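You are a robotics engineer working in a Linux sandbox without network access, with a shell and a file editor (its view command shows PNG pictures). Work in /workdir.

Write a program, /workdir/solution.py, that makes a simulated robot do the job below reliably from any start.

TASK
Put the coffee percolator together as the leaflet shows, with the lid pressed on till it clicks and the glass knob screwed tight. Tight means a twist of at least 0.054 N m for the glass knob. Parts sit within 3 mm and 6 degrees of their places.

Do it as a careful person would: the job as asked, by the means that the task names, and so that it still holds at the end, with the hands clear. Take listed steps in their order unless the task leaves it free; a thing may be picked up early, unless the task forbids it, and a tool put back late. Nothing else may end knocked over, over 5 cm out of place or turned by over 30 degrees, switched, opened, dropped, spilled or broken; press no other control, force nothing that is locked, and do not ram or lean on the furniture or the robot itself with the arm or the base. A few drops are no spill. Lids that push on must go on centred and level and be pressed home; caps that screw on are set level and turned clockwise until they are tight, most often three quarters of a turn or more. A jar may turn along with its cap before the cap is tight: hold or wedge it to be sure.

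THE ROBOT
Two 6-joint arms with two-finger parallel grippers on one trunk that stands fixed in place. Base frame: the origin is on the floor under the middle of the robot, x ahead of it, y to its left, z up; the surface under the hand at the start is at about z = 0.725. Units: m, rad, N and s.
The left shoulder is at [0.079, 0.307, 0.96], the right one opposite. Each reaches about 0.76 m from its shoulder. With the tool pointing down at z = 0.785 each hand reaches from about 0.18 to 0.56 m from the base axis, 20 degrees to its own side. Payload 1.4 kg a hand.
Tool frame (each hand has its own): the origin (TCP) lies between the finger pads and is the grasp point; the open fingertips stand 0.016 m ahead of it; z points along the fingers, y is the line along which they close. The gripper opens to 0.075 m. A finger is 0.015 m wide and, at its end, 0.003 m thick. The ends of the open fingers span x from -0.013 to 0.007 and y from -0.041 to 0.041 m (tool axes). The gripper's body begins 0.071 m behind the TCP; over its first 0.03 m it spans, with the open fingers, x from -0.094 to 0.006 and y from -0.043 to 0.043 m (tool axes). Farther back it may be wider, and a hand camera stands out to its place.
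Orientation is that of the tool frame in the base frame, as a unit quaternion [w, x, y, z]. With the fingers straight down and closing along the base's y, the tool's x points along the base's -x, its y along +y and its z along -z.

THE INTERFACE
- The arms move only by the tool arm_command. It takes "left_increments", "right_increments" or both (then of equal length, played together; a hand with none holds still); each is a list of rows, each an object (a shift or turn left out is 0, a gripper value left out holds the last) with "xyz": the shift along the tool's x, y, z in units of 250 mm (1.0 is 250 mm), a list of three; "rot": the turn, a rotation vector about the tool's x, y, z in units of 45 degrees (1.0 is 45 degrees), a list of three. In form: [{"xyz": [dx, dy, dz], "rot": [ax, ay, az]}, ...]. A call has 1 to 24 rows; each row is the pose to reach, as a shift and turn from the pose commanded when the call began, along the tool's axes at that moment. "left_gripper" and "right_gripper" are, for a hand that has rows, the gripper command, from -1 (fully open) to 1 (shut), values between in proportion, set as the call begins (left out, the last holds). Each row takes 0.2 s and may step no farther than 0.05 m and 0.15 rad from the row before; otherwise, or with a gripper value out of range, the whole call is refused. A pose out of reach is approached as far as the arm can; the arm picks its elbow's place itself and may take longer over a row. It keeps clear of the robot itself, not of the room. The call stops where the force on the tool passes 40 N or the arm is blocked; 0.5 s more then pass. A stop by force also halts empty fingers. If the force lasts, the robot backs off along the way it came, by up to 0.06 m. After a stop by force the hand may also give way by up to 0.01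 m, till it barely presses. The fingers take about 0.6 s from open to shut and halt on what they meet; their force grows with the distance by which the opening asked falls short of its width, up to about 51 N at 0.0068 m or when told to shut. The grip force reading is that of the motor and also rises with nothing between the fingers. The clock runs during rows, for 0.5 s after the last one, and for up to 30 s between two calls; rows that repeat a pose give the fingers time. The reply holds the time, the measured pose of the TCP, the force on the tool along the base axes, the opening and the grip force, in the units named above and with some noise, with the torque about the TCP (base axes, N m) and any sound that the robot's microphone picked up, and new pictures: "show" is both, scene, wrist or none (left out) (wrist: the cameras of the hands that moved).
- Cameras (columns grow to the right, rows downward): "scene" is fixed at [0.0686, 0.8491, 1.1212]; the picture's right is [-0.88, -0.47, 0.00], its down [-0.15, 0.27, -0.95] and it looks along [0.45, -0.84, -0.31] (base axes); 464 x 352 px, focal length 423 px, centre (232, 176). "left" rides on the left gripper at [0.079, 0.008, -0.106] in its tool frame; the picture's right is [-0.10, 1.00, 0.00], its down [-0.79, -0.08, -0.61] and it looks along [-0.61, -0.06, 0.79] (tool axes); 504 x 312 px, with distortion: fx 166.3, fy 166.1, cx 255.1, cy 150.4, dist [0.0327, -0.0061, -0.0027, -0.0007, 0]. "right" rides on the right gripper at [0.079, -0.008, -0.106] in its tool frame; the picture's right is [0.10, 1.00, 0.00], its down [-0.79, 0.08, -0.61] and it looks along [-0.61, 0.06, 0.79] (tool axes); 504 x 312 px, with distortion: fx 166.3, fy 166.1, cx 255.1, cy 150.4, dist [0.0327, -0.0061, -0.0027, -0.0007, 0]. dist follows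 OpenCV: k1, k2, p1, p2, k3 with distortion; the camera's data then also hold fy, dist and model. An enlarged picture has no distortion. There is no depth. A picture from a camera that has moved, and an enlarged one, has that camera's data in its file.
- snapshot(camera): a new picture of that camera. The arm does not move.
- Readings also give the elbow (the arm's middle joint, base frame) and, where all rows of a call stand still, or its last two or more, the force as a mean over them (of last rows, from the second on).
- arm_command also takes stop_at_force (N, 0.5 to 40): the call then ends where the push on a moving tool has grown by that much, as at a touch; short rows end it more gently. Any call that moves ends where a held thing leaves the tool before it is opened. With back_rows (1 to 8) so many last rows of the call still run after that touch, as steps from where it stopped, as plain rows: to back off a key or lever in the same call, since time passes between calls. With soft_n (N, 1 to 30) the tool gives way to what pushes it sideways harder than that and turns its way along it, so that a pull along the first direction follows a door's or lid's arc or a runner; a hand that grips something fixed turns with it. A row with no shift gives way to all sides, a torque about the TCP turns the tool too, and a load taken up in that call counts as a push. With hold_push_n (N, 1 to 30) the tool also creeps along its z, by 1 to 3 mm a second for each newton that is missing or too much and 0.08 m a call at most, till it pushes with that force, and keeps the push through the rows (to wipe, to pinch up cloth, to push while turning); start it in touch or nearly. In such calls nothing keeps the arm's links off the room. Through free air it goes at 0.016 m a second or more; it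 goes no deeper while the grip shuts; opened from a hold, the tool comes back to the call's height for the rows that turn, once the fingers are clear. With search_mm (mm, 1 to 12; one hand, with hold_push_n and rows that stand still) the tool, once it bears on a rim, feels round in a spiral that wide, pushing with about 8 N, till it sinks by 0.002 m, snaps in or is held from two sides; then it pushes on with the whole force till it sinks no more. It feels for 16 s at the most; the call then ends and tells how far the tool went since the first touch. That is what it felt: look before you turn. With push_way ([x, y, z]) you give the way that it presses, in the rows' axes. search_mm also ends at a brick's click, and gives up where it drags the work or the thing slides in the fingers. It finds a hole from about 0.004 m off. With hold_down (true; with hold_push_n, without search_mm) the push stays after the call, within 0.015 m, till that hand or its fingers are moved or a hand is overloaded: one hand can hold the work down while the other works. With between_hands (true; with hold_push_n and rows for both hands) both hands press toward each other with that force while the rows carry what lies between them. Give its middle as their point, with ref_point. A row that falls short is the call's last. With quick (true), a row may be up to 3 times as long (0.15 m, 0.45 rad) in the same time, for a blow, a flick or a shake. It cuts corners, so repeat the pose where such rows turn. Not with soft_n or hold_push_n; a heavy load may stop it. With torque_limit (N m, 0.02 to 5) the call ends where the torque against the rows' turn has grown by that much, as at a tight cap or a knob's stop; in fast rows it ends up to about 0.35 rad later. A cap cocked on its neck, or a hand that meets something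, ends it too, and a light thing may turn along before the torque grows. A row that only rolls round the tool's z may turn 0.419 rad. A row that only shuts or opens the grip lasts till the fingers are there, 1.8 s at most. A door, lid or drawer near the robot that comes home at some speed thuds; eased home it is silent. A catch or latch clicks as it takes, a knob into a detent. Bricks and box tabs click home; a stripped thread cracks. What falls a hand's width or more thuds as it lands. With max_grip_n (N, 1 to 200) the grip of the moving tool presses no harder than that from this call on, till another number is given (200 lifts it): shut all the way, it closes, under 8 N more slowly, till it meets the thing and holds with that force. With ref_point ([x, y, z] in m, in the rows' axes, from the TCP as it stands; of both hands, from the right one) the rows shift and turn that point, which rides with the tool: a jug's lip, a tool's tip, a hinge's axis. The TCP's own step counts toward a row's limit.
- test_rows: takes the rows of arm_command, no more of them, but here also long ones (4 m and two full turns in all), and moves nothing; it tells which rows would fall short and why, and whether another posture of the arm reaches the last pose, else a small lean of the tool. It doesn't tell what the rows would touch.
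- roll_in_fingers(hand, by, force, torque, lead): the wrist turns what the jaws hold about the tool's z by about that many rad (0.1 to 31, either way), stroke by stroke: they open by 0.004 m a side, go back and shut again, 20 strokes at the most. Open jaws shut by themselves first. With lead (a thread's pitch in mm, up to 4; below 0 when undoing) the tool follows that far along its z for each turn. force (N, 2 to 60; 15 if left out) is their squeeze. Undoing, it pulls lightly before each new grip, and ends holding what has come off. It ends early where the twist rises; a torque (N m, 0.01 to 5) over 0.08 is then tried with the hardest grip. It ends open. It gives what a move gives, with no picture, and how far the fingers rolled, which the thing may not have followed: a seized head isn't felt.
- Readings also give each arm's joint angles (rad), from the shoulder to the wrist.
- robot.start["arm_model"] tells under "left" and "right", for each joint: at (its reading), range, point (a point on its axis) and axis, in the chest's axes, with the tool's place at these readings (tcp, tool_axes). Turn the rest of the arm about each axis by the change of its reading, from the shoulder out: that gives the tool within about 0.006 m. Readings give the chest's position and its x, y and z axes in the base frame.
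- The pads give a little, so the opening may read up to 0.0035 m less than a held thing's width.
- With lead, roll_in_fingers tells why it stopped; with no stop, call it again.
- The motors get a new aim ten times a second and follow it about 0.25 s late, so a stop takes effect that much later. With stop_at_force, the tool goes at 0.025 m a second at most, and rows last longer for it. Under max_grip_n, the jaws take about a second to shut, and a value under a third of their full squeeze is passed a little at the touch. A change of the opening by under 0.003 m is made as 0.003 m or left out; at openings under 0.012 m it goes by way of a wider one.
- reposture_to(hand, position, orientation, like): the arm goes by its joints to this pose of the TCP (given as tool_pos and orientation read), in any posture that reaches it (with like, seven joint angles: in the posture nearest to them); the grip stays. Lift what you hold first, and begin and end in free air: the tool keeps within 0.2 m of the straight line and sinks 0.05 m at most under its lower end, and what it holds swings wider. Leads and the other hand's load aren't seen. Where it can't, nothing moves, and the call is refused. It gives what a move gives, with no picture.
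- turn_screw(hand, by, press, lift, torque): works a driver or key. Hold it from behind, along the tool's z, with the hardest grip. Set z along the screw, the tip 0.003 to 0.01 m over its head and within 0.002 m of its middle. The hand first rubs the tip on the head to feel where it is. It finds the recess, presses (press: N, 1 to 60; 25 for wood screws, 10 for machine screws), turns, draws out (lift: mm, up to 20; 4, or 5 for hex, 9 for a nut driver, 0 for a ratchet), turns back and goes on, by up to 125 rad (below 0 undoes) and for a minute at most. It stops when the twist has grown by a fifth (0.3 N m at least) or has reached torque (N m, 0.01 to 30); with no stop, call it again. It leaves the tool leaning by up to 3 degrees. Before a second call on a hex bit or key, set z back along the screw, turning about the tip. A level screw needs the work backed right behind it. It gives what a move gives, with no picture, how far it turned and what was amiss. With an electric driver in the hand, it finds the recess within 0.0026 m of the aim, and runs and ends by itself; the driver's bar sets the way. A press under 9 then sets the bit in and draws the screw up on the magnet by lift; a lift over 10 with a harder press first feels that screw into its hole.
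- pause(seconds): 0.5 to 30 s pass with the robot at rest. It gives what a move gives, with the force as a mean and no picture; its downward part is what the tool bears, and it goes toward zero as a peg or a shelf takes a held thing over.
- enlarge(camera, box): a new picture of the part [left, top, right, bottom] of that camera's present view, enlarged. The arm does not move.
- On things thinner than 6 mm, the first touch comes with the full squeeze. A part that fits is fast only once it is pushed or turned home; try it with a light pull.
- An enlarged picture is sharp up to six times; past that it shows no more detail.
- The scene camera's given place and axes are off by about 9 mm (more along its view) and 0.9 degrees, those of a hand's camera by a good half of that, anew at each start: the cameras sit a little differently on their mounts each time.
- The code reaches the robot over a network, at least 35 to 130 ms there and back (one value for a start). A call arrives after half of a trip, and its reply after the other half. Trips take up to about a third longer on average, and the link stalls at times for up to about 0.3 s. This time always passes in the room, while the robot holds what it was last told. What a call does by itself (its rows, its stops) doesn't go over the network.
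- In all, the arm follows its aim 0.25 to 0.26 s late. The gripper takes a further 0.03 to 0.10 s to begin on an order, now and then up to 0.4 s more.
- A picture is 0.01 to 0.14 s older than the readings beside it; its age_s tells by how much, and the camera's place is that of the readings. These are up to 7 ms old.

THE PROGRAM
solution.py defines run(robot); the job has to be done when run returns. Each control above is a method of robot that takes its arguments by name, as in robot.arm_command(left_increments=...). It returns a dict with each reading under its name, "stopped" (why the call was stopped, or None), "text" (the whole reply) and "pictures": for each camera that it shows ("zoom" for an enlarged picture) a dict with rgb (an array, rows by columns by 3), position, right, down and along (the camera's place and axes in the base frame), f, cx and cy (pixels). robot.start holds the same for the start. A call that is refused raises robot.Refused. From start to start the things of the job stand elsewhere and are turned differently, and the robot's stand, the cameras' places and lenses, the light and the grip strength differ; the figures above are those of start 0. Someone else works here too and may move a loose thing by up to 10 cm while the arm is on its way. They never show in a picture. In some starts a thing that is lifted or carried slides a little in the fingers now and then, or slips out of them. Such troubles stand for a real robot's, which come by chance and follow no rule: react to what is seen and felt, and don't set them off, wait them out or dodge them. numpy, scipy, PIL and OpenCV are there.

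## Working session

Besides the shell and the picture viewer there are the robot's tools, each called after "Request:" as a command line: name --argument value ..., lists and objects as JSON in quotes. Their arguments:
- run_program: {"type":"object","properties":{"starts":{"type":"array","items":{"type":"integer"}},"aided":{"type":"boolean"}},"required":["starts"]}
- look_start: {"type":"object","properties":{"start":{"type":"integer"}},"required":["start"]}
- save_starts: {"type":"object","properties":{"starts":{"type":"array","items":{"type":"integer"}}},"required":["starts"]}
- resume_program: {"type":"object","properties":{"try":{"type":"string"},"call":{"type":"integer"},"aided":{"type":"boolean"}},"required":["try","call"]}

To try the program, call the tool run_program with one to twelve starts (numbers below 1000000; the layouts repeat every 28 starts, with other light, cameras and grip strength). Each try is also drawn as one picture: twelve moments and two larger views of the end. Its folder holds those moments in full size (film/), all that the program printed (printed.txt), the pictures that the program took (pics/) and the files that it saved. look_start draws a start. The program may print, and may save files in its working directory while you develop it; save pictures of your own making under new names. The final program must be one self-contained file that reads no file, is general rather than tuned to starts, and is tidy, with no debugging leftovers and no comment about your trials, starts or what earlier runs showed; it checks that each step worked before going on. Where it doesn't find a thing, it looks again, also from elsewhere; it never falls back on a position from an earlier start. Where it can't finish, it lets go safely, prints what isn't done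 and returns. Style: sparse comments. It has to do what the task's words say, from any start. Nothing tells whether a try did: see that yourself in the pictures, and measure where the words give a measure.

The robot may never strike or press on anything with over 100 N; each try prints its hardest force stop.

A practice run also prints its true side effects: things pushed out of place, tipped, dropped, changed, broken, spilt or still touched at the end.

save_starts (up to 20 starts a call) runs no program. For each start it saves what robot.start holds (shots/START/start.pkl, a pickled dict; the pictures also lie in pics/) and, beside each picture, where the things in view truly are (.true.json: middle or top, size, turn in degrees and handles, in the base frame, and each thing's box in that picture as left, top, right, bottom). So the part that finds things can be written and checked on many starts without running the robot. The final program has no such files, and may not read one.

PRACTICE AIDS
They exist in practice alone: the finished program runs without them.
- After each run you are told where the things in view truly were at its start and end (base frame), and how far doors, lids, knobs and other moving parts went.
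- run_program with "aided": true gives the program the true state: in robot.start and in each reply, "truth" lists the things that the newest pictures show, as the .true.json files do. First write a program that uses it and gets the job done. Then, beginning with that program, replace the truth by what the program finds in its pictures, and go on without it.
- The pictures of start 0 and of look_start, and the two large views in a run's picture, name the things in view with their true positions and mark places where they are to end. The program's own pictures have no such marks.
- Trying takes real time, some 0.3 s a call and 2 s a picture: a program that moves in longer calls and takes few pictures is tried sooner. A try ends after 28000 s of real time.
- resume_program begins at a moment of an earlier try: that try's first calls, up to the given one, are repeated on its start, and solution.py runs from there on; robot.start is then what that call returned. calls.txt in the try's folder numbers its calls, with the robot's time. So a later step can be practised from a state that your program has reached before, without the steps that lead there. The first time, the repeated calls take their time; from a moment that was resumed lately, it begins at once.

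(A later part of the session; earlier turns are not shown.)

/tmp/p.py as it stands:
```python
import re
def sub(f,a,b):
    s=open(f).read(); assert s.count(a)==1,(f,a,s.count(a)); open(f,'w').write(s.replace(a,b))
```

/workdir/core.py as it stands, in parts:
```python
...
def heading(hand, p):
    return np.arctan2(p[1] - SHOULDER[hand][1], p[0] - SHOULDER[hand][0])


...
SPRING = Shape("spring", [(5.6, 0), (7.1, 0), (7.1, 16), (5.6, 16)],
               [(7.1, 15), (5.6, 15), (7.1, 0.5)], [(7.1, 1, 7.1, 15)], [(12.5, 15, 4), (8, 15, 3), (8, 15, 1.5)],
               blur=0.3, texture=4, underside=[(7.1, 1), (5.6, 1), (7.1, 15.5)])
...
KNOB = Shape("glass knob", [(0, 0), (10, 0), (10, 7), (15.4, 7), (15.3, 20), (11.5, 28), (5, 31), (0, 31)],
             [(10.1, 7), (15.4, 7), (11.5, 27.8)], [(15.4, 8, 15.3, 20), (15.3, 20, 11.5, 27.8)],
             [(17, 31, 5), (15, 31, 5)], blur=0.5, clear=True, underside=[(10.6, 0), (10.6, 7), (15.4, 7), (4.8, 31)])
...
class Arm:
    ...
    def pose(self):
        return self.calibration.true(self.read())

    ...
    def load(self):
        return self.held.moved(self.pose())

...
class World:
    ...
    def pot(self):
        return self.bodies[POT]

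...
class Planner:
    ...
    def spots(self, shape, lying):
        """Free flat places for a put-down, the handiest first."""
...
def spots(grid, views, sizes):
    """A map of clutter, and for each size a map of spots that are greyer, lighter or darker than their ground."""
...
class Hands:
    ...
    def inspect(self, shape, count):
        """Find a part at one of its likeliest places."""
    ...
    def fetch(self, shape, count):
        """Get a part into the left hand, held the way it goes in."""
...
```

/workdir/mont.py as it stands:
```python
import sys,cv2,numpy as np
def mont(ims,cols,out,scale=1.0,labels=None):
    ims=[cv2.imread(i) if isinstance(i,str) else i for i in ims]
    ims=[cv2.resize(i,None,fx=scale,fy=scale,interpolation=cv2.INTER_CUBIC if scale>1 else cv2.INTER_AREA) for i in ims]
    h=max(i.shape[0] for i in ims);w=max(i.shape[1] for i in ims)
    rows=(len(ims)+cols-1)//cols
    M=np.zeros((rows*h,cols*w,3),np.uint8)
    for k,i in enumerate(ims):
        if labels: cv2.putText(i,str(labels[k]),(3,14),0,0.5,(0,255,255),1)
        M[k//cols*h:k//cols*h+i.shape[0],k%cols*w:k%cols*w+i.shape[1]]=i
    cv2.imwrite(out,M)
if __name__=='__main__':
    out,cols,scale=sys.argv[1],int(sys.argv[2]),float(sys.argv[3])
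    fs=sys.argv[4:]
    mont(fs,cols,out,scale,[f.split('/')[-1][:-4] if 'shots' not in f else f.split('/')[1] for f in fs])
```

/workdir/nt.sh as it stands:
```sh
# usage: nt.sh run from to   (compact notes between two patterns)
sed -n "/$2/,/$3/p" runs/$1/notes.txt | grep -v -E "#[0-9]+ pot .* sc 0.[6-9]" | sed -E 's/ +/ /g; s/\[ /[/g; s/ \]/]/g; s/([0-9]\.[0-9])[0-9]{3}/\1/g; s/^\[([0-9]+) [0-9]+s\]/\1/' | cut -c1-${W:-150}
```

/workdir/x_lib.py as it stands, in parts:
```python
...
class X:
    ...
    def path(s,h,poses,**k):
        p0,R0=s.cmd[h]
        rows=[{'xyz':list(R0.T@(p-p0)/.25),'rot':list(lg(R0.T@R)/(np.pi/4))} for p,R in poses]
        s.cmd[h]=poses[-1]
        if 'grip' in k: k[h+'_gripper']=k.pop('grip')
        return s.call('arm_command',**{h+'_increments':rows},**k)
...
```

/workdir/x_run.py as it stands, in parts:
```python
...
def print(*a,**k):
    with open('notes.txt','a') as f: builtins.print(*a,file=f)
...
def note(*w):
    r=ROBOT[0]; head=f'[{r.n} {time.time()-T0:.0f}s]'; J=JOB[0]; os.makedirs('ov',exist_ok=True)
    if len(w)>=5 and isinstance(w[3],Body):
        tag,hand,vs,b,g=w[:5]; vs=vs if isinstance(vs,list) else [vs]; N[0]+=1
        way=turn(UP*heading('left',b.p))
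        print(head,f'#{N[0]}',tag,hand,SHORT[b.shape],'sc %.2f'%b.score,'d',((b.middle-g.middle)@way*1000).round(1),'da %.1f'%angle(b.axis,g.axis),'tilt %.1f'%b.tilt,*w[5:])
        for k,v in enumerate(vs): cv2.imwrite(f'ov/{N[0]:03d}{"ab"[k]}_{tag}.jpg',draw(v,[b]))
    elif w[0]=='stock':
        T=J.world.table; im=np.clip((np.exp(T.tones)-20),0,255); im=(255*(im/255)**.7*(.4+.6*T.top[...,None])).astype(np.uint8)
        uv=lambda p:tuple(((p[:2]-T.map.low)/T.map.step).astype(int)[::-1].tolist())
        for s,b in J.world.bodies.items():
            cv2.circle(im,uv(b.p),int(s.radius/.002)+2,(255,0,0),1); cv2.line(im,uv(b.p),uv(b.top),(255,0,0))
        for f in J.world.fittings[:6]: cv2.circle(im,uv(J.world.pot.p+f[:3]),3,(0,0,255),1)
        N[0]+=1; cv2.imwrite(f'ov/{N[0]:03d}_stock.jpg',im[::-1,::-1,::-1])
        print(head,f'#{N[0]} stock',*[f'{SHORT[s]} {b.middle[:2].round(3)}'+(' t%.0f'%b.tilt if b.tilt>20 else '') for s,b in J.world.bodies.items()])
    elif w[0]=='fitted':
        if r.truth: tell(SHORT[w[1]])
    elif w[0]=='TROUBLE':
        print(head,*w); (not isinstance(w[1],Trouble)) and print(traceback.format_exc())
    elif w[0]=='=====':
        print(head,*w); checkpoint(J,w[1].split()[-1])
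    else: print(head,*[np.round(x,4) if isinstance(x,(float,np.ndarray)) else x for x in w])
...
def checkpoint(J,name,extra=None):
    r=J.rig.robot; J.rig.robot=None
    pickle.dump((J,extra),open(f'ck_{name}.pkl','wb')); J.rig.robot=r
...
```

```bash
cd /workdir; W=150 ./nt.sh 023_start11 "= spring" TROUBLE | head -12; W=150 ./nt.sh 023_start3 "= knob" XXX | head -14;  W=150 ./nt.sh 023_start0 "= knob" XXX | head -50; python3 mont.py /tmp/m.png 4 0.8 runs/023_start11/ov/00[23]* runs/023_start3/ov/00[1-6]*
```

```text
38 ===== spring
42 #2 examine right spring sc 0.71 d [6.5 1.2 -2.9] da 89.0 tilt 89.0 [0.61 0.71]
45 #3 examine right spring sc 0.72 d [6.9 -0.1 -1.7] da 89.0 tilt 89.0 [0.49 0.72]
45 offset [2. 6. 0.] -22.002
45 TROUBLE no grip on the spring
38 ===== knob
43 #2 examine left knob sc 0.59 d [8. 7.8 -3.7] da 177.4 tilt 177.4 [0.53 0.59 0.3]
46 #3 examine left knob sc 0.61 d [8.5 6.9 -3.4] da 179.1 tilt 179.1 [0.44 0.61 0.42]
46 offset [4. 2. 0.] -48.0
46 plan right 0 145 (array([0.339, -0.024, 0.74]), array([0.87, 0.5 , 0.]))
51 #4 sight right knob sc 0.47 d [-6.5 -1.6 -1.9] da 2.1 tilt 177.9
54 #5 sight right knob sc 0.57 d [-0.3 -0.5 -1.6] da 2.1 tilt 177.9
56 gripped 30.3 [-0.2 -0.0 0.2]
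58 #6 held right knob sc 0.52 d [-0.8 -0.8 -0.4] da 0.1 tilt 179.5
58 TROUBLE no clear way for the hand
61 #7 held right knob sc 0.51 d [-0.1 -0.4 -0.4] da 0.1 tilt 179.5
61 TROUBLE there is no place for the glass knob
64 #8 held right knob sc 0.52 d [-0.2 -0.2 -0.6] da 0.1 tilt 179.4
64 TROUBLE there is no place for the glass knob
38 ===== knob
42 #2 examine right knob sc 0.56 d [-4.3 3.8 11.9] da 7.6 tilt 7.6 [0.56 0.49 0.38]
45 #3 examine right knob sc 0.52 d [-3.7 3.7 -1.2] da 179.3 tilt 179.3 [0.33 0.52 0.39]
45 offset [-2. 2. 0.] -48.303
45 plan right 0 -130 (array([0.512, -0.047, 0.74]), array([0., 1., 0.]))
49 #4 sight right knob sc 0.62 d [1.4 1.1 -1.] da 0.9 tilt 179.1
51 #5 sight right knob sc 0.74 d [-0. 3.3 -1.1] da 0.5 tilt 179.5
54 gripped 30.2 [0.0 0.043 0.0]
56 #6 held right knob sc 0.50 d [0.3 0.2 -0.8] da 0.1 tilt 179.8
59 #7 held right knob sc 0.58 d [0.2 -0.7 -4.4] da 0.8 tilt 99.6
61 press 2 None [0.514 -0.034 0.7] [-6.1, -1.4, 5.2] None
61 put down [1.6 2.3 2.1]
66 #8 examine right knob sc 0.38 d [3.7 -3.4 0.5] da 86.0 tilt 91.2 [0.32 0.36 0.38]
69 #9 examine right knob sc 0.41 d [6. -2.2 -1.7] da 11.4 tilt 89.4 [0.31 0.34 0.41]
69 TROUBLE the glass knob is not where it was seen
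99 #10 stock pot [0.373 0.042] basket [0.384 0.21] lid [0.506 -0.18] disc [0.306 -0.242] plate [0.444 0.4] stem [0.521 0.235] knob [0.352 -0.18] sprin
103 #11 examine right knob sc 0.23 d [3.9 12.4 -0.1] da 90.0 tilt 90.0 [0.16 0.23 0.23]
106 #12 examine right knob sc 0.27 d [4.3 11.6 -0.4] da 88.5 tilt 88.5 [0.23 0.21 0.27]
109 #13 examine right knob sc 0.39 d [-7.3 1.7 -1.2] da 9.2 tilt 9.2 [0.39 0.38 0.37]
112 #14 examine right knob sc 0.48 d [-7.6 2.6 -1.3] da 89.2 tilt 89.2 [0.34 0.33 0.48]
112 offset [0. 0. 0.] -66.0
112 plan left 0 50 (array([0.352, -0.128, 0.733]), array([0., 0., 1.]))
118 #15 sight left knob sc 0.62 d [12. -6.4 -1.7] da 3.1 tilt 90.5
122 #16 sight left knob sc 0.63 d [0.4 -0.1 -2.6] da 0.8 tilt 91.0
126 gripped 30.2 [-0.1 -0.6 0.0]
128 #17 held left knob sc 0.57 d [-0.2 -0.2 -0.9] da 0.1 tilt 90.9
131 #18 held left knob sc 0.79 d [3.8 1. -0.2] da 0.9 tilt 1.1
133 press 2 None [0.3 -0.1 0.7] [-0.3, 1.6, 1.1] None
133 put down [2.2 -4.4 -6.8]
140 #19 examine right knob sc 0.64 d [14.5 -0.4 1.6] da 0.4 tilt 0.4 [0.64 0.35 0.53]
143 #20 examine right knob sc 0.68 d [14.6 -2.4 1.3] da 0.9 tilt 0.9 [0.68 0.41 0.38]
143 offset [-4. 0. 0.] 46.004
143 plan left 0 20 None
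148 #21 sight left knob sc 0.77 d [4.2 4.2 -3.4] da 1.6 tilt 1.6
150 #22 sight left knob sc 0.81 d [3.6 0.1 -4.1] da 1.6 tilt 1.6
152 gripped 30.2 [-0.2 -0.6 -1.1]
154 #23 held left knob sc 0.77 d [5. -0.2 -4.7] da 1.6 tilt 1.8
 TRUTH knob [-14. -180.] [42. 74.] tilt 0 yaw 69.0 pot [0.386, 0.041, 0.792] -59.0 0
```

View /tmp/m.png

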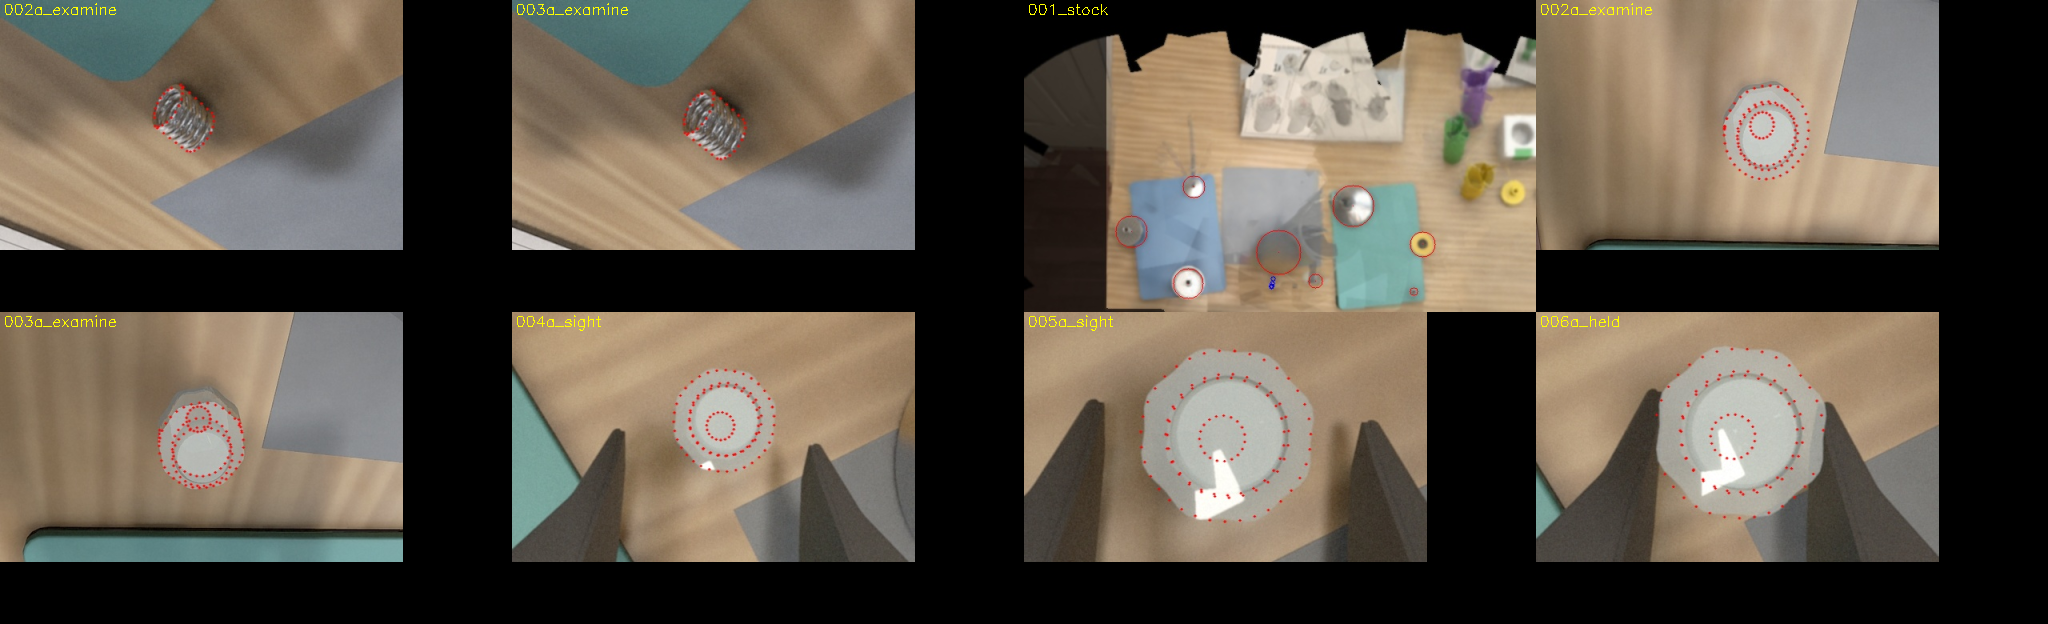

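```bash
cd /workdir && python3 - <<'EOF'
import sys; sys.path.insert(0,'/tmp')
from p import sub
sub('x_run.py',"        print(head,*w); (not isinstance","        checkpoint(J,f'T{r.n}'); print(head,*w); (not isinstance")
open('x_run.py','a').write('''
class Replay:
    Refused=type('Refused',(Exception,),{})
    def __init__(s,run,n): s.L=load(run); s.n=n; s.truth={}; s.start=s.L[0][2]
    def __getattr__(s,name):
        def f(**k):
            s.n+=1; assert s.L[s.n][0]==name,(s.n,name,s.L[s.n][0]); return s.L[s.n][2]
        return f
def replay(run,ck,n):
    run=os.path.abspath('/workdir/runs/'+run); os.makedirs('/tmp/rp',exist_ok=True); os.chdir('/tmp/rp'); open('notes.txt','w')
    J,_=pickle.load(open(f'{run}/ck_{ck}.pkl','rb')); ROBOT[0]=J.rig.robot=Replay(run,n); JOB[0]=J; return J
''')
EOF
cat > x_r1.py <<'EOF'
from x_run import *
P=builtins.print
J=replay('023_start11','spring',38)
b=J.inspect(SPRING,1); P(b.middle,b.axis,np.degrees(np.arctan2(b.axis[1],b.axis[0])),np.degrees(heading('right',b.p)))
checkpoint(J,'s11')
J=replay('023_start3','knob',38)
try: J.fetch(KNOB,1)
except Trouble as e: P(e)
checkpoint(J,'k3')
a=J.right; P(a.pose(),a.held.p,a.held.axis,J.world.pot.p)
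P([s.round(3) for s in J.planner.spots(KNOB,False)],[(s.name,b.p.round(3)) for s,b in J.world.bodies.items()])
EOF
OMP_NUM_THREADS=1 timeout 300 python3 x_r1.py
```

```text
[ 0.6237 -0.0438  0.7322] [-0.0174  0.9997  0.0175] 90.99899972070975 23.760760267767797
no clear way for the hand
Pose(p=array([ 0.263 , -0.0182,  0.7858]), R=array([[-0.7078,  0.5014, -0.4975],
       [ 0.4074,  0.8652,  0.2923],
       [ 0.5771,  0.0042, -0.8167]])) [ 0.0102 -0.0004 -0.0019] [-0.5729  0.0023  0.8196] [0.3083 0.0828 0.725 ]
[array([0.448, 0.144, 0.725]), array([ 0.352, -0.016,  0.725]), array([0.4  , 0.192, 0.725]), array([0.448, 0.016, 0.725]), array([0.352, 0.256, 0.733])] [('pot', array([0.308, 0.083, 0.725])), ('basket', array([0.23 , 0.308, 0.733])), ('lid', array([ 0.424, -0.104,  0.733])), ('filter disc', array([ 0.328, -0.278,  0.725])), ('spreader plate', array([0.36 , 0.45 , 0.725])), ('pump stem', array([0.472, 0.295, 0.724])), ('spring', array([ 0.21 , -0.256,  0.733]))]
```

```bash
cd /workdir && ls && wc -l src/*.py
```

```text
__pycache__
build.sh
core.py
det.pkl
fin.pkl
final.py
mont.py
nt.sh
parts.pkl
pics
runs
shots
solution.py
src
start0
tr.py
use.sh
v
x_ba.py
x_ba2.py
x_ba3.py
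x_collect.py
x_d1.py
x_d2.py
x_d3.py
x_d4.py
x_d5.py
x_data.py
x_dev.py
x_dim.py
x_e1.py
x_e2.py
x_e3.py
x_fin.py
x_full.py
x_hys.py
x_k1.py
x_k2.py
x_k3.py
x_lib.py
x_m1.py
x_n1.py
x_n2.py
x_n3.py
x_n4.py
x_n5.py
x_p1.py
x_p2.py
x_part.py
x_r1.py
x_run.py
x_s1.py
x_show.py
x_side.py
x_t1.py
x_t10.py
x_t11.py
x_t12.py
x_t13.py
x_t14.py
x_t2.py
x_t3.py
x_t4.py
x_t5.py
x_t6.py
x_t7.py
x_t8.py
x_t9.py
  165 src/a_base.py
  189 src/b_view.py
  234 src/c1_fit.py
   43 src/c1b_mount.py
   42 src/c2_parts.py
  155 src/d_arm.py
  368 src/e_world.py
  128 src/f_find.py
  262 src/g_hands.py
  275 src/h_job.py
   50 src/i_run.py
 1911 total
```

```bash
cd /workdir && cat src/a_base.py src/c2_parts.py src/d_arm.py
```

```text
"""Assemble a coffee percolator: stem, spring, basket, filter disc, spreader plate, lid, knob."""
from collections import namedtuple
from contextlib import suppress
from copy import copy

import cv2
import numpy as np
from scipy.linalg import block_diag
from scipy.spatial.transform import Rotation

cv2.setNumThreads(1)
MM = 1e-3
TABLE = 0.725
BOARD = TABLE + 8 * MM
UP = np.array([0.0, 0.0, 1.0])
HANDS = ("left", "right")
TIP = np.array([0.0, 0.0, 0.016])

Pose = namedtuple("Pose", "p R")
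STILL = Pose(np.zeros(3), np.eye(3))


class Trouble(Exception):
    """A step did not work."""


# ---------------------------------------------------------------- geometry

def norm(v):
    return np.linalg.norm(v, axis=-1)


def unit(v):
    return v / np.maximum(norm(v), 1e-12)[..., None]


def turn(rotvec):
    return Rotation.from_rotvec(rotvec).as_matrix()


def rotvec(R):
    return Rotation.from_matrix(R).as_rotvec()


def angle(a, b):
    return np.degrees(np.arctan2(norm(np.cross(a, b)), np.sum(a * b, -1)))


def swing(a, b):
    """The least rotation that takes direction a to direction b."""
    side = np.cross(a, b)
    return turn((unit(side) if norm(side) > 1e-9 else np.array([1.0, 0, 0])) * np.radians(angle(a, b)))


def level(way):
    return np.stack([np.cos(way), np.sin(way), 0 * way], -1)


def compose(a, b):
    return Pose(a.p + b.p @ a.R.T, a.R @ b.R)


def carried(poses, points):
    return poses.p[..., None, :] + points @ np.swapaxes(poses.R, -1, -2)


def invert(a):
    return Pose(-a.p @ a.R, a.R.T)


def shifted(a, by):
    return Pose(a.p + by, a.R)


def about(point, spin):
    """The motion that turns things about this point."""
    return Pose(point - turn(spin) @ point, turn(spin))


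def tool_axes(way, pitch, roll=0.0):
    """Fingers down, leaning by pitch (degrees) toward this way (rad)."""
    return (turn(np.multiply.outer(way, UP)) @ turn(np.multiply.outer(np.radians(180 - pitch), [0, 1, 0]))
            @ turn(UP * np.radians(roll)))


def combinations(*values):
    return [v.ravel() for v in np.meshgrid(*values, indexing="ij")]


# ---------------------------------------------------------------- kinematics

SHOULDER = {"left": np.array([0.06, 0.3, 0.96]), "right": np.array([0.06, -0.3, 0.96])}
OFFSET, UPPER, FORE, CRANK, WRIST = 0.02, 0.264, 0.2522, 0.2402, 0.074
HAND = np.array([0.0443, 0.0, 0.1662])
LOW = np.array([-1.7, -1.2, 0.55, -1.536, 0.1, -2.059])
HIGH = np.array([1.7, 2.059, 2.8, 1.536, 3.04, 2.059])


def heading(hand, p):
    return np.arctan2(p[1] - SHOULDER[hand][1], p[0] - SHOULDER[hand][0])


def forward(hand, q):
    out, side = np.array([np.cos(q[0]), np.sin(q[0]), 0]), np.array([-np.sin(q[0]), np.cos(q[0]), 0])
    upper, fore, wrist = (out * np.sin(t) + UP * np.cos(t) for t in (q[1], q[1] + q[2] - CRANK, q[1] + q[2] + q[3]))
    z = wrist * np.sin(q[4]) - side * np.cos(q[4])
    x = np.cross(side, wrist)
    x = x * np.cos(q[5]) + np.cross(z, x) * np.sin(q[5])
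    R = np.stack([x, np.cross(z, x), z], 1)
    return Pose(SHOULDER[hand] + OFFSET * out + UPPER * upper + FORE * fore + WRIST * wrist + R @ HAND, R)


def inverse(hand, pose):
    """Joint angles for one pose or a stack of poses; out of reach, the elbow comes out straight."""
    p, R = pose
    w, z = p - R @ HAND - SHOULDER[hand], R[..., 2]
    yaw = np.arctan2(w[..., 1], w[..., 0])
    out = np.stack([np.cos(yaw), np.sin(yaw), 0 * yaw], -1)
    side = np.cross(UP, out)
    t = np.arctan2(np.sum(z * out, -1), z[..., 2]) % (2 * np.pi)
    r, h = np.sum(w * out, -1) - OFFSET - WRIST * np.sin(t), w[..., 2] - WRIST * np.cos(t)
    bend = np.arccos(np.clip((r * r + h * h - UPPER ** 2 - FORE ** 2) / (2 * UPPER * FORE), -1, 1))
    lift = np.arctan2(r, h) - np.arctan2(FORE * np.sin(bend), UPPER + FORE * np.cos(bend))
    x = unit(np.cross(side, z))
    roll = np.arctan2(np.sum(np.cross(x, R[..., 0]) * z, -1), np.sum(x * R[..., 0], -1))
    across = np.arccos(np.clip(-np.sum(z * side, -1), -1, 1))
    return np.stack([yaw, lift, bend + CRANK, t - lift - bend - CRANK, across, roll], -1)


def joint_margin(q):
    return np.minimum(q - LOW, HIGH - q).min(-1)


def sag(q):
    """Lever arms of the hand's weight about the three pitch joints."""
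    wrist = 0.12 * np.sin(q[..., 1] + q[..., 2] + q[..., 3])
    elbow = wrist + FORE * np.sin(q[..., 1] + q[..., 2] - CRANK)
    return np.stack([0 * wrist, elbow + UPPER * np.sin(q[..., 1]), elbow, wrist, 0 * wrist, 0 * wrist], -1)


class Calibration:
    """How one arm and its camera truly lie: joint offsets, sag, the camera's turn and shift on its mount."""
    MEAN = np.r_[np.zeros(6), 0.04, 0.025, 0.06, np.zeros(6)]
    SPREAD = np.r_[0.02, 0.015, 0.015, 0.04, 0.03, 0.03, [0.015] * 3, [0.006] * 3, [0.005] * 3]

    def __init__(self, hand, mount):
        self.hand, self.given_mount, self.values = hand, mount, self.MEAN.copy()
        self.local = STILL  # what is left over near the present place of work

    def error(self, q):
        return self.values[:6] + np.r_[0, self.values[6:9], 0, 0] * sag(q)

    def true(self, read):
        q = inverse(self.hand, read)
        rest = compose(invert(forward(self.hand, q)), read)
        return compose(self.local, compose(forward(self.hand, q + self.error(q)), rest))

    def joints(self, true):
        q = inverse(self.hand, compose(invert(self.local), true))
        return q - self.error(q - self.error(q))

    def mount(self):
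        """The camera in the tool frame; its turn is taken about the fingertips, which it sees."""
        R = turn(self.values[9:12])
        return compose(Pose(self.values[12:] + TIP - R @ TIP, R), self.given_mount)


# ---------------------------------------------------------------- the parts
# A grip is its height on the part, the width there, and how far it lies behind the fingertips; the first is best.

POT = Shape("pot", [(0, 0), (52.4, 0), (47.5, 132), (48.1, 132), (48.1, 135), (45.1, 135), (49.5, 5), (0, 5)],
            [(48.1, 135), (45.1, 135), (52.4, 0)], [(52.4, 2, 47.5, 130)])
COVERED = Shape("pot", [(0, 0), (52.4, 0), (47.5, 132), (49.5, 134.3), (49.5, 136.3), (15.9, 148), (15.9, 161), (11.5, 161),
                        (11.5, 146), (0, 146)],
                [(49.5, 136.3), (15.9, 161), (11.5, 161), (15.9, 148), (52.4, 0)], [(52.4, 2, 47.5, 125), (15.9, 149, 15.9, 160)])
HANDLE = MM * np.array([(66, 121), (79, 118), (88, 104), (87, 85), (87, 67), (86, 50)])
SPOUT = MM * np.array([(-57, 45), (-64, 66), (-70, 88), (-77, 109), (-86, 126)])
STEM = Shape("pump stem", [(0, 0), (24, 0), (24, 1.5), (4.4, 11), (4.4, 58), (8.5, 58), (8.5, 60), (4.4, 60), (4.4, 139),
                           (3.3, 142), (0, 142)],
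             [(24.1, 1), (8.5, 59.8), (2.3, 142)], [(4.45, 13, 4.45, 56), (4.45, 62, 4.45, 138)],
             [(126, 9, 10), (85, 9, 5), (110, 9, 3), (42, 9, 7), (1, 48, 7)])
SPRING = Shape("spring", [(5.6, 0), (7.1, 0), (7.1, 16), (5.6, 16)],
               [(7.1, 15), (5.6, 15), (7.1, 0.5)], [(7.1, 1, 7.1, 15)], [(12.5, 15, 4), (8, 15, 3), (8, 15, 1.5)],
               blur=0.3, texture=4, underside=[(7.1, 1), (5.6, 1), (7.1, 15.5)])
BASKET = Shape("basket", [(5, 0), (31, 0), (33.9, 2.7), (34.9, 38), (35.9, 38), (35.9, 40), (33.2, 40), (32, 3), (7.5, 3),
                          (7.5, 34), (6.6, 37), (5, 37)],
               [(35.9, 40), (33.2, 40), (33.9, 2.7), (6.6, 37), (5, 37)], [(33.9, 4, 34.9, 37)], [(27, 15, 8)])
DISC = Shape("filter disc", [(9.4, 0), (28.4, 0), (28.4, 2.4), (12.3, 2.4), (12.3, 11), (9.4, 11)],
             [(28.4, 1.9), (12.3, 2.4), (12.3, 11), (9.4, 11)], [(12.3, 3, 12.3, 10)], [(8.5, 25, 2), (9.5, 25, 2)])
PLATE = Shape("spreader plate", [(5.2, 0), (31, 0), (31, 5), (37.4, 5), (37.4, 6.9), (8.9, 6.9), (8.9, 18), (6.5, 18), (5.2, 16.4)],
              [(37.4, 6.9), (8.9, 18), (5.2, 16.4), (8.9, 6.9)], [(8.9, 8, 8.9, 17)], [(14, 18, 3), (15, 18, 3)])
LID = Shape("lid", [(11.5, 18), (42, 6), (42, 0), (44.5, 0), (44.5, 6.3), (49.5, 6.3), (49.5, 8.3), (15.9, 20), (15.9, 33), (11.5, 33)],
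            [(49.5, 8.3), (15.9, 33), (11.5, 33), (15.9, 20)], [(15.9, 21, 15.9, 32)], [(28, 32, 4), (29, 32, 4)])
KNOB = Shape("glass knob", [(0, 0), (10, 0), (10, 7), (15.4, 7), (15.3, 20), (11.5, 28), (5, 31), (0, 31)],
             [(10.1, 7), (15.4, 7), (11.5, 27.8)], [(15.4, 8, 15.3, 20), (15.3, 20, 11.5, 27.8)],
             [(17, 31, 5), (15, 31, 5)], blur=0.5, clear=True, underside=[(10.6, 0), (10.6, 7), (15.4, 7), (4.8, 31)])
PARTS = (STEM, SPRING, BASKET, DISC, PLATE, LID, KNOB)
THREADED = (SPRING, BASKET, DISC, PLATE)
SEEN = 0.42  # the least score of a fit that counts as the part
TORQUE = 0.1  # N m, well over the 0.054 that counts as tight

# The height of each part's foot over the pot's foot once it is in place.
SEAT = {STEM: 4 * MM, SPRING: 65 * MM, BASKET: 81 * MM, DISC: 84 * MM, PLATE: 115 * MM, LID: 128 * MM, KNOB: 154 * MM}
# The same, where the part waits to be measured before it goes in.
STAGE = {STEM: 143 * MM, SPRING: 160 * MM, BASKET: 170 * MM, DISC: 170 * MM, PLATE: 172 * MM, LID: 165 * MM, KNOB: 180 * MM}
# How many degrees off a part may be when it is put down.
SLACK = {SPRING: 15, KNOB: 10}


# ---------------------------------------------------------------- motion

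OPEN = 0.075


class Arm:
    """One arm, moved in true poses."""

    def __init__(self, rig, hand):
        self.rig, self.hand = rig, hand
        self.lens = rig.reply["pictures"][hand]
        self.bias = STILL  # from the readings to the tool's pose as the latest picture gives it
        self.calibration = Calibration(hand, compose(invert(self.read()), camera_pose(self.lens)))
        self.held = None  # a body in the tool frame

    @property
    def other(self):
        return next(arm for arm in self.rig.arms.values() if arm is not self)

    def reading(self, name):
        return self.rig.reply[f"{self.hand}_{name}"]

    def read(self):
        w, x, y, z = self.reading("orientation")
        return compose(Pose(np.array(self.reading("tool_pos"), float), Rotation.from_quat([x, y, z, w]).as_matrix()), self.bias)

    def pose(self):
        return self.calibration.true(self.read())

    def gap(self):
        return self.reading("finger_gap")

    def load(self):
        return self.held.moved(self.pose())

    def rows(self, path):
        """Rows that lead from the present reading through these joint angles."""
        here = invert(self.read())
        steps = [compose(here, forward(self.hand, q)) for q in path]
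        return [{"xyz": (s.p / 0.25).tolist(), "rot": (rotvec(s.R) / (np.pi / 4)).tolist()} for s in steps]

    def command(self, rows, **options):
        return self.rig.call("arm_command", **{f"{self.hand}_increments": rows}, **options)

    def follow(self, path):
        for k in range(0, len(path), 24):
            stopped = self.command(self.rows(path[k:k + 24]))["stopped"]
            if stopped:
                raise Trouble(stopped)
        short = compose(invert(self.read()), forward(self.hand, path[-1]))
        if norm(short.p) > 0.03 or norm(rotvec(short.R)) > 0.2:
            raise Trouble("the hand fell short")

    def joint_path(self, a, b, step=0.03):
        poses = [forward(self.hand, q) for q in np.linspace(a, b, 5)]
        rate = max(max(norm(v.p - u.p) / step, norm(rotvec(u.R.T @ v.R)) / 0.11) for u, v in zip(poses, poses[1:]))
        return list(np.linspace(a, b, int(4 * rate) + 2)[1:])

    def move(self, goal, step=0.015):
        """Go in a straight line."""
        p, R = self.pose()
        spin = rotvec(R.T @ goal.R)
        n = int(max(norm(goal.p - p) / step, norm(spin) / 0.1)) + 1
        poses = [Pose(p + (goal.p - p) * k / n, R @ turn(spin * k / n)) for k in range(1, n + 1)]
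        self.follow([self.calibration.joints(pose) for pose in poses])

    def settle(self, goal, tolerance=0.5 * MM, step=0.015, point=np.zeros(3)):
        """Bring this point of the tool to its goal. The joints stick and slip, so small errors are taken by halves."""
        for k in range(6):
            here = self.pose()
            miss, spin = carried(goal, point[None])[0] - carried(here, point[None])[0], rotvec(here.R.T @ goal.R)
            if norm(miss * [1, 1, 0.5]) < tolerance and norm(spin) < 0.02:
                return
            if k > 1 and norm(miss) > 6 * MM:
                self.move(shifted(here, -2 * miss))
                raise Trouble("the hand is held up")
            share = 1 if norm(miss) > 2.5 * MM else 0.55
            self.move(Pose(here.p + share * (goal.p - here.p), here.R @ turn(share * spin)), step)

    def press(self, force, rows=5, way=-UP):
        reply = self.command([{}] * rows, hold_push_n=force, push_way=(way @ self.pose().R).tolist())
        note('press', force, reply['stopped'], self.pose().p, self.reading('ft_force'), reply.get('heard'))
        return reply

    def grip(self, gap, force=200):
        command = float(np.clip(1 - 2 * gap / OPEN, -1, 1))
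        self.command([{}] * 6, **{f"{self.hand}_gripper": command}, max_grip_n=force)

    def view(self, picture):
        view = View(picture, self.calibration, self.gap())
        view.other_hand = self.other.pose(), self.other.gap()
        self.bias = STILL
        self.bias = compose(invert(self.read()), view.read)
        return view

    def snapshot(self):
        return self.view(self.rig.call("snapshot", camera=self.hand)["pictures"][self.hand])

    def zoom(self, points, room=0.0):
        """An enlarged picture that holds these points, with some room around them."""
        wide = View(self.lens, self.calibration, self.gap())
        wide.read = self.read()
        wide.place()
        points = np.atleast_2d(points)
        uv, pad = wide.project(points), room / abs(wide.pixel(points.mean(0)))
        low, high = np.clip(uv.min(0) - pad, 0, wide.size), np.clip(uv.max(0) + pad, 0, wide.size)
        half = wide.size / 2 * np.clip(((high - low) / wide.size).max(), 1 / 6, 1)
        middle = np.clip((low + high) / 2, half, wide.size - half)
        box = [int(round(v)) for v in (*(middle - half), *(middle + half))]
        return self.view(self.rig.call("enlarge", camera=self.hand, box=box)["pictures"]["zoom"])

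    def correct(self, motion):
        """Take up what was learnt about where the hand truly is."""
        self.calibration.local = compose(motion, self.calibration.local)


class Rig:
    """The robot with its latest readings."""

    def __init__(self, robot):
        self.robot, self.reply = robot, robot.start
        self.arms = {hand: Arm(self, hand) for hand in HANDS}

    def call(self, name, **arguments):
        try:
            reply = getattr(self.robot, name)(**arguments)
        except self.robot.Refused as refusal:
            raise Trouble(str(refusal)) from refusal
        if "left_tool_pos" in reply:
            self.reply = reply
        return reply

    def move_both(self, goals):
        for _ in range(4):
            paths = {arm: arm.joint_path(inverse(arm.hand, arm.read()), arm.calibration.joints(goal)) for arm, goal in goals.items()}
            n = max(len(path) for path in paths.values()) + 1
            rows = {f"{arm.hand}_increments": arm.rows((path + path[-1:] * n)[:min(n, 24)]) for arm, path in paths.items()}
            if self.call("arm_command", **rows)["stopped"]:
                raise Trouble("an arm was stopped on its way")
            if n <= 24:
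                return


# Where the hands look from: reach, bearing away from the middle (degrees), height, pitch, roll.
SURVEY = [(0.22, 0, 0.95, -8, 0), (0.24, -30, 0.94, 10, 55), (0.36, -20, 0.94, -3, 0), (0.46, -8, 0.95, 16, -35),
          (0.40, 2, 1.00, 12, 0), (0.45, 12, 0.94, 12, 35), (0.35, 16, 0.94, -3, 0), (0.27, 18, 0.95, 20, -55)]
PARK = (0.24, 12, 0.98, 5, 0)


def survey_pose(hand, reach, bearing, height, pitch, roll):
    side = 1 if hand == "left" else -1
    way = np.radians(bearing) * side
    return Pose(SHOULDER[hand] * [1, 1, 0] + reach * level(way) + height * UP, tool_axes(way, pitch, roll * side))
```

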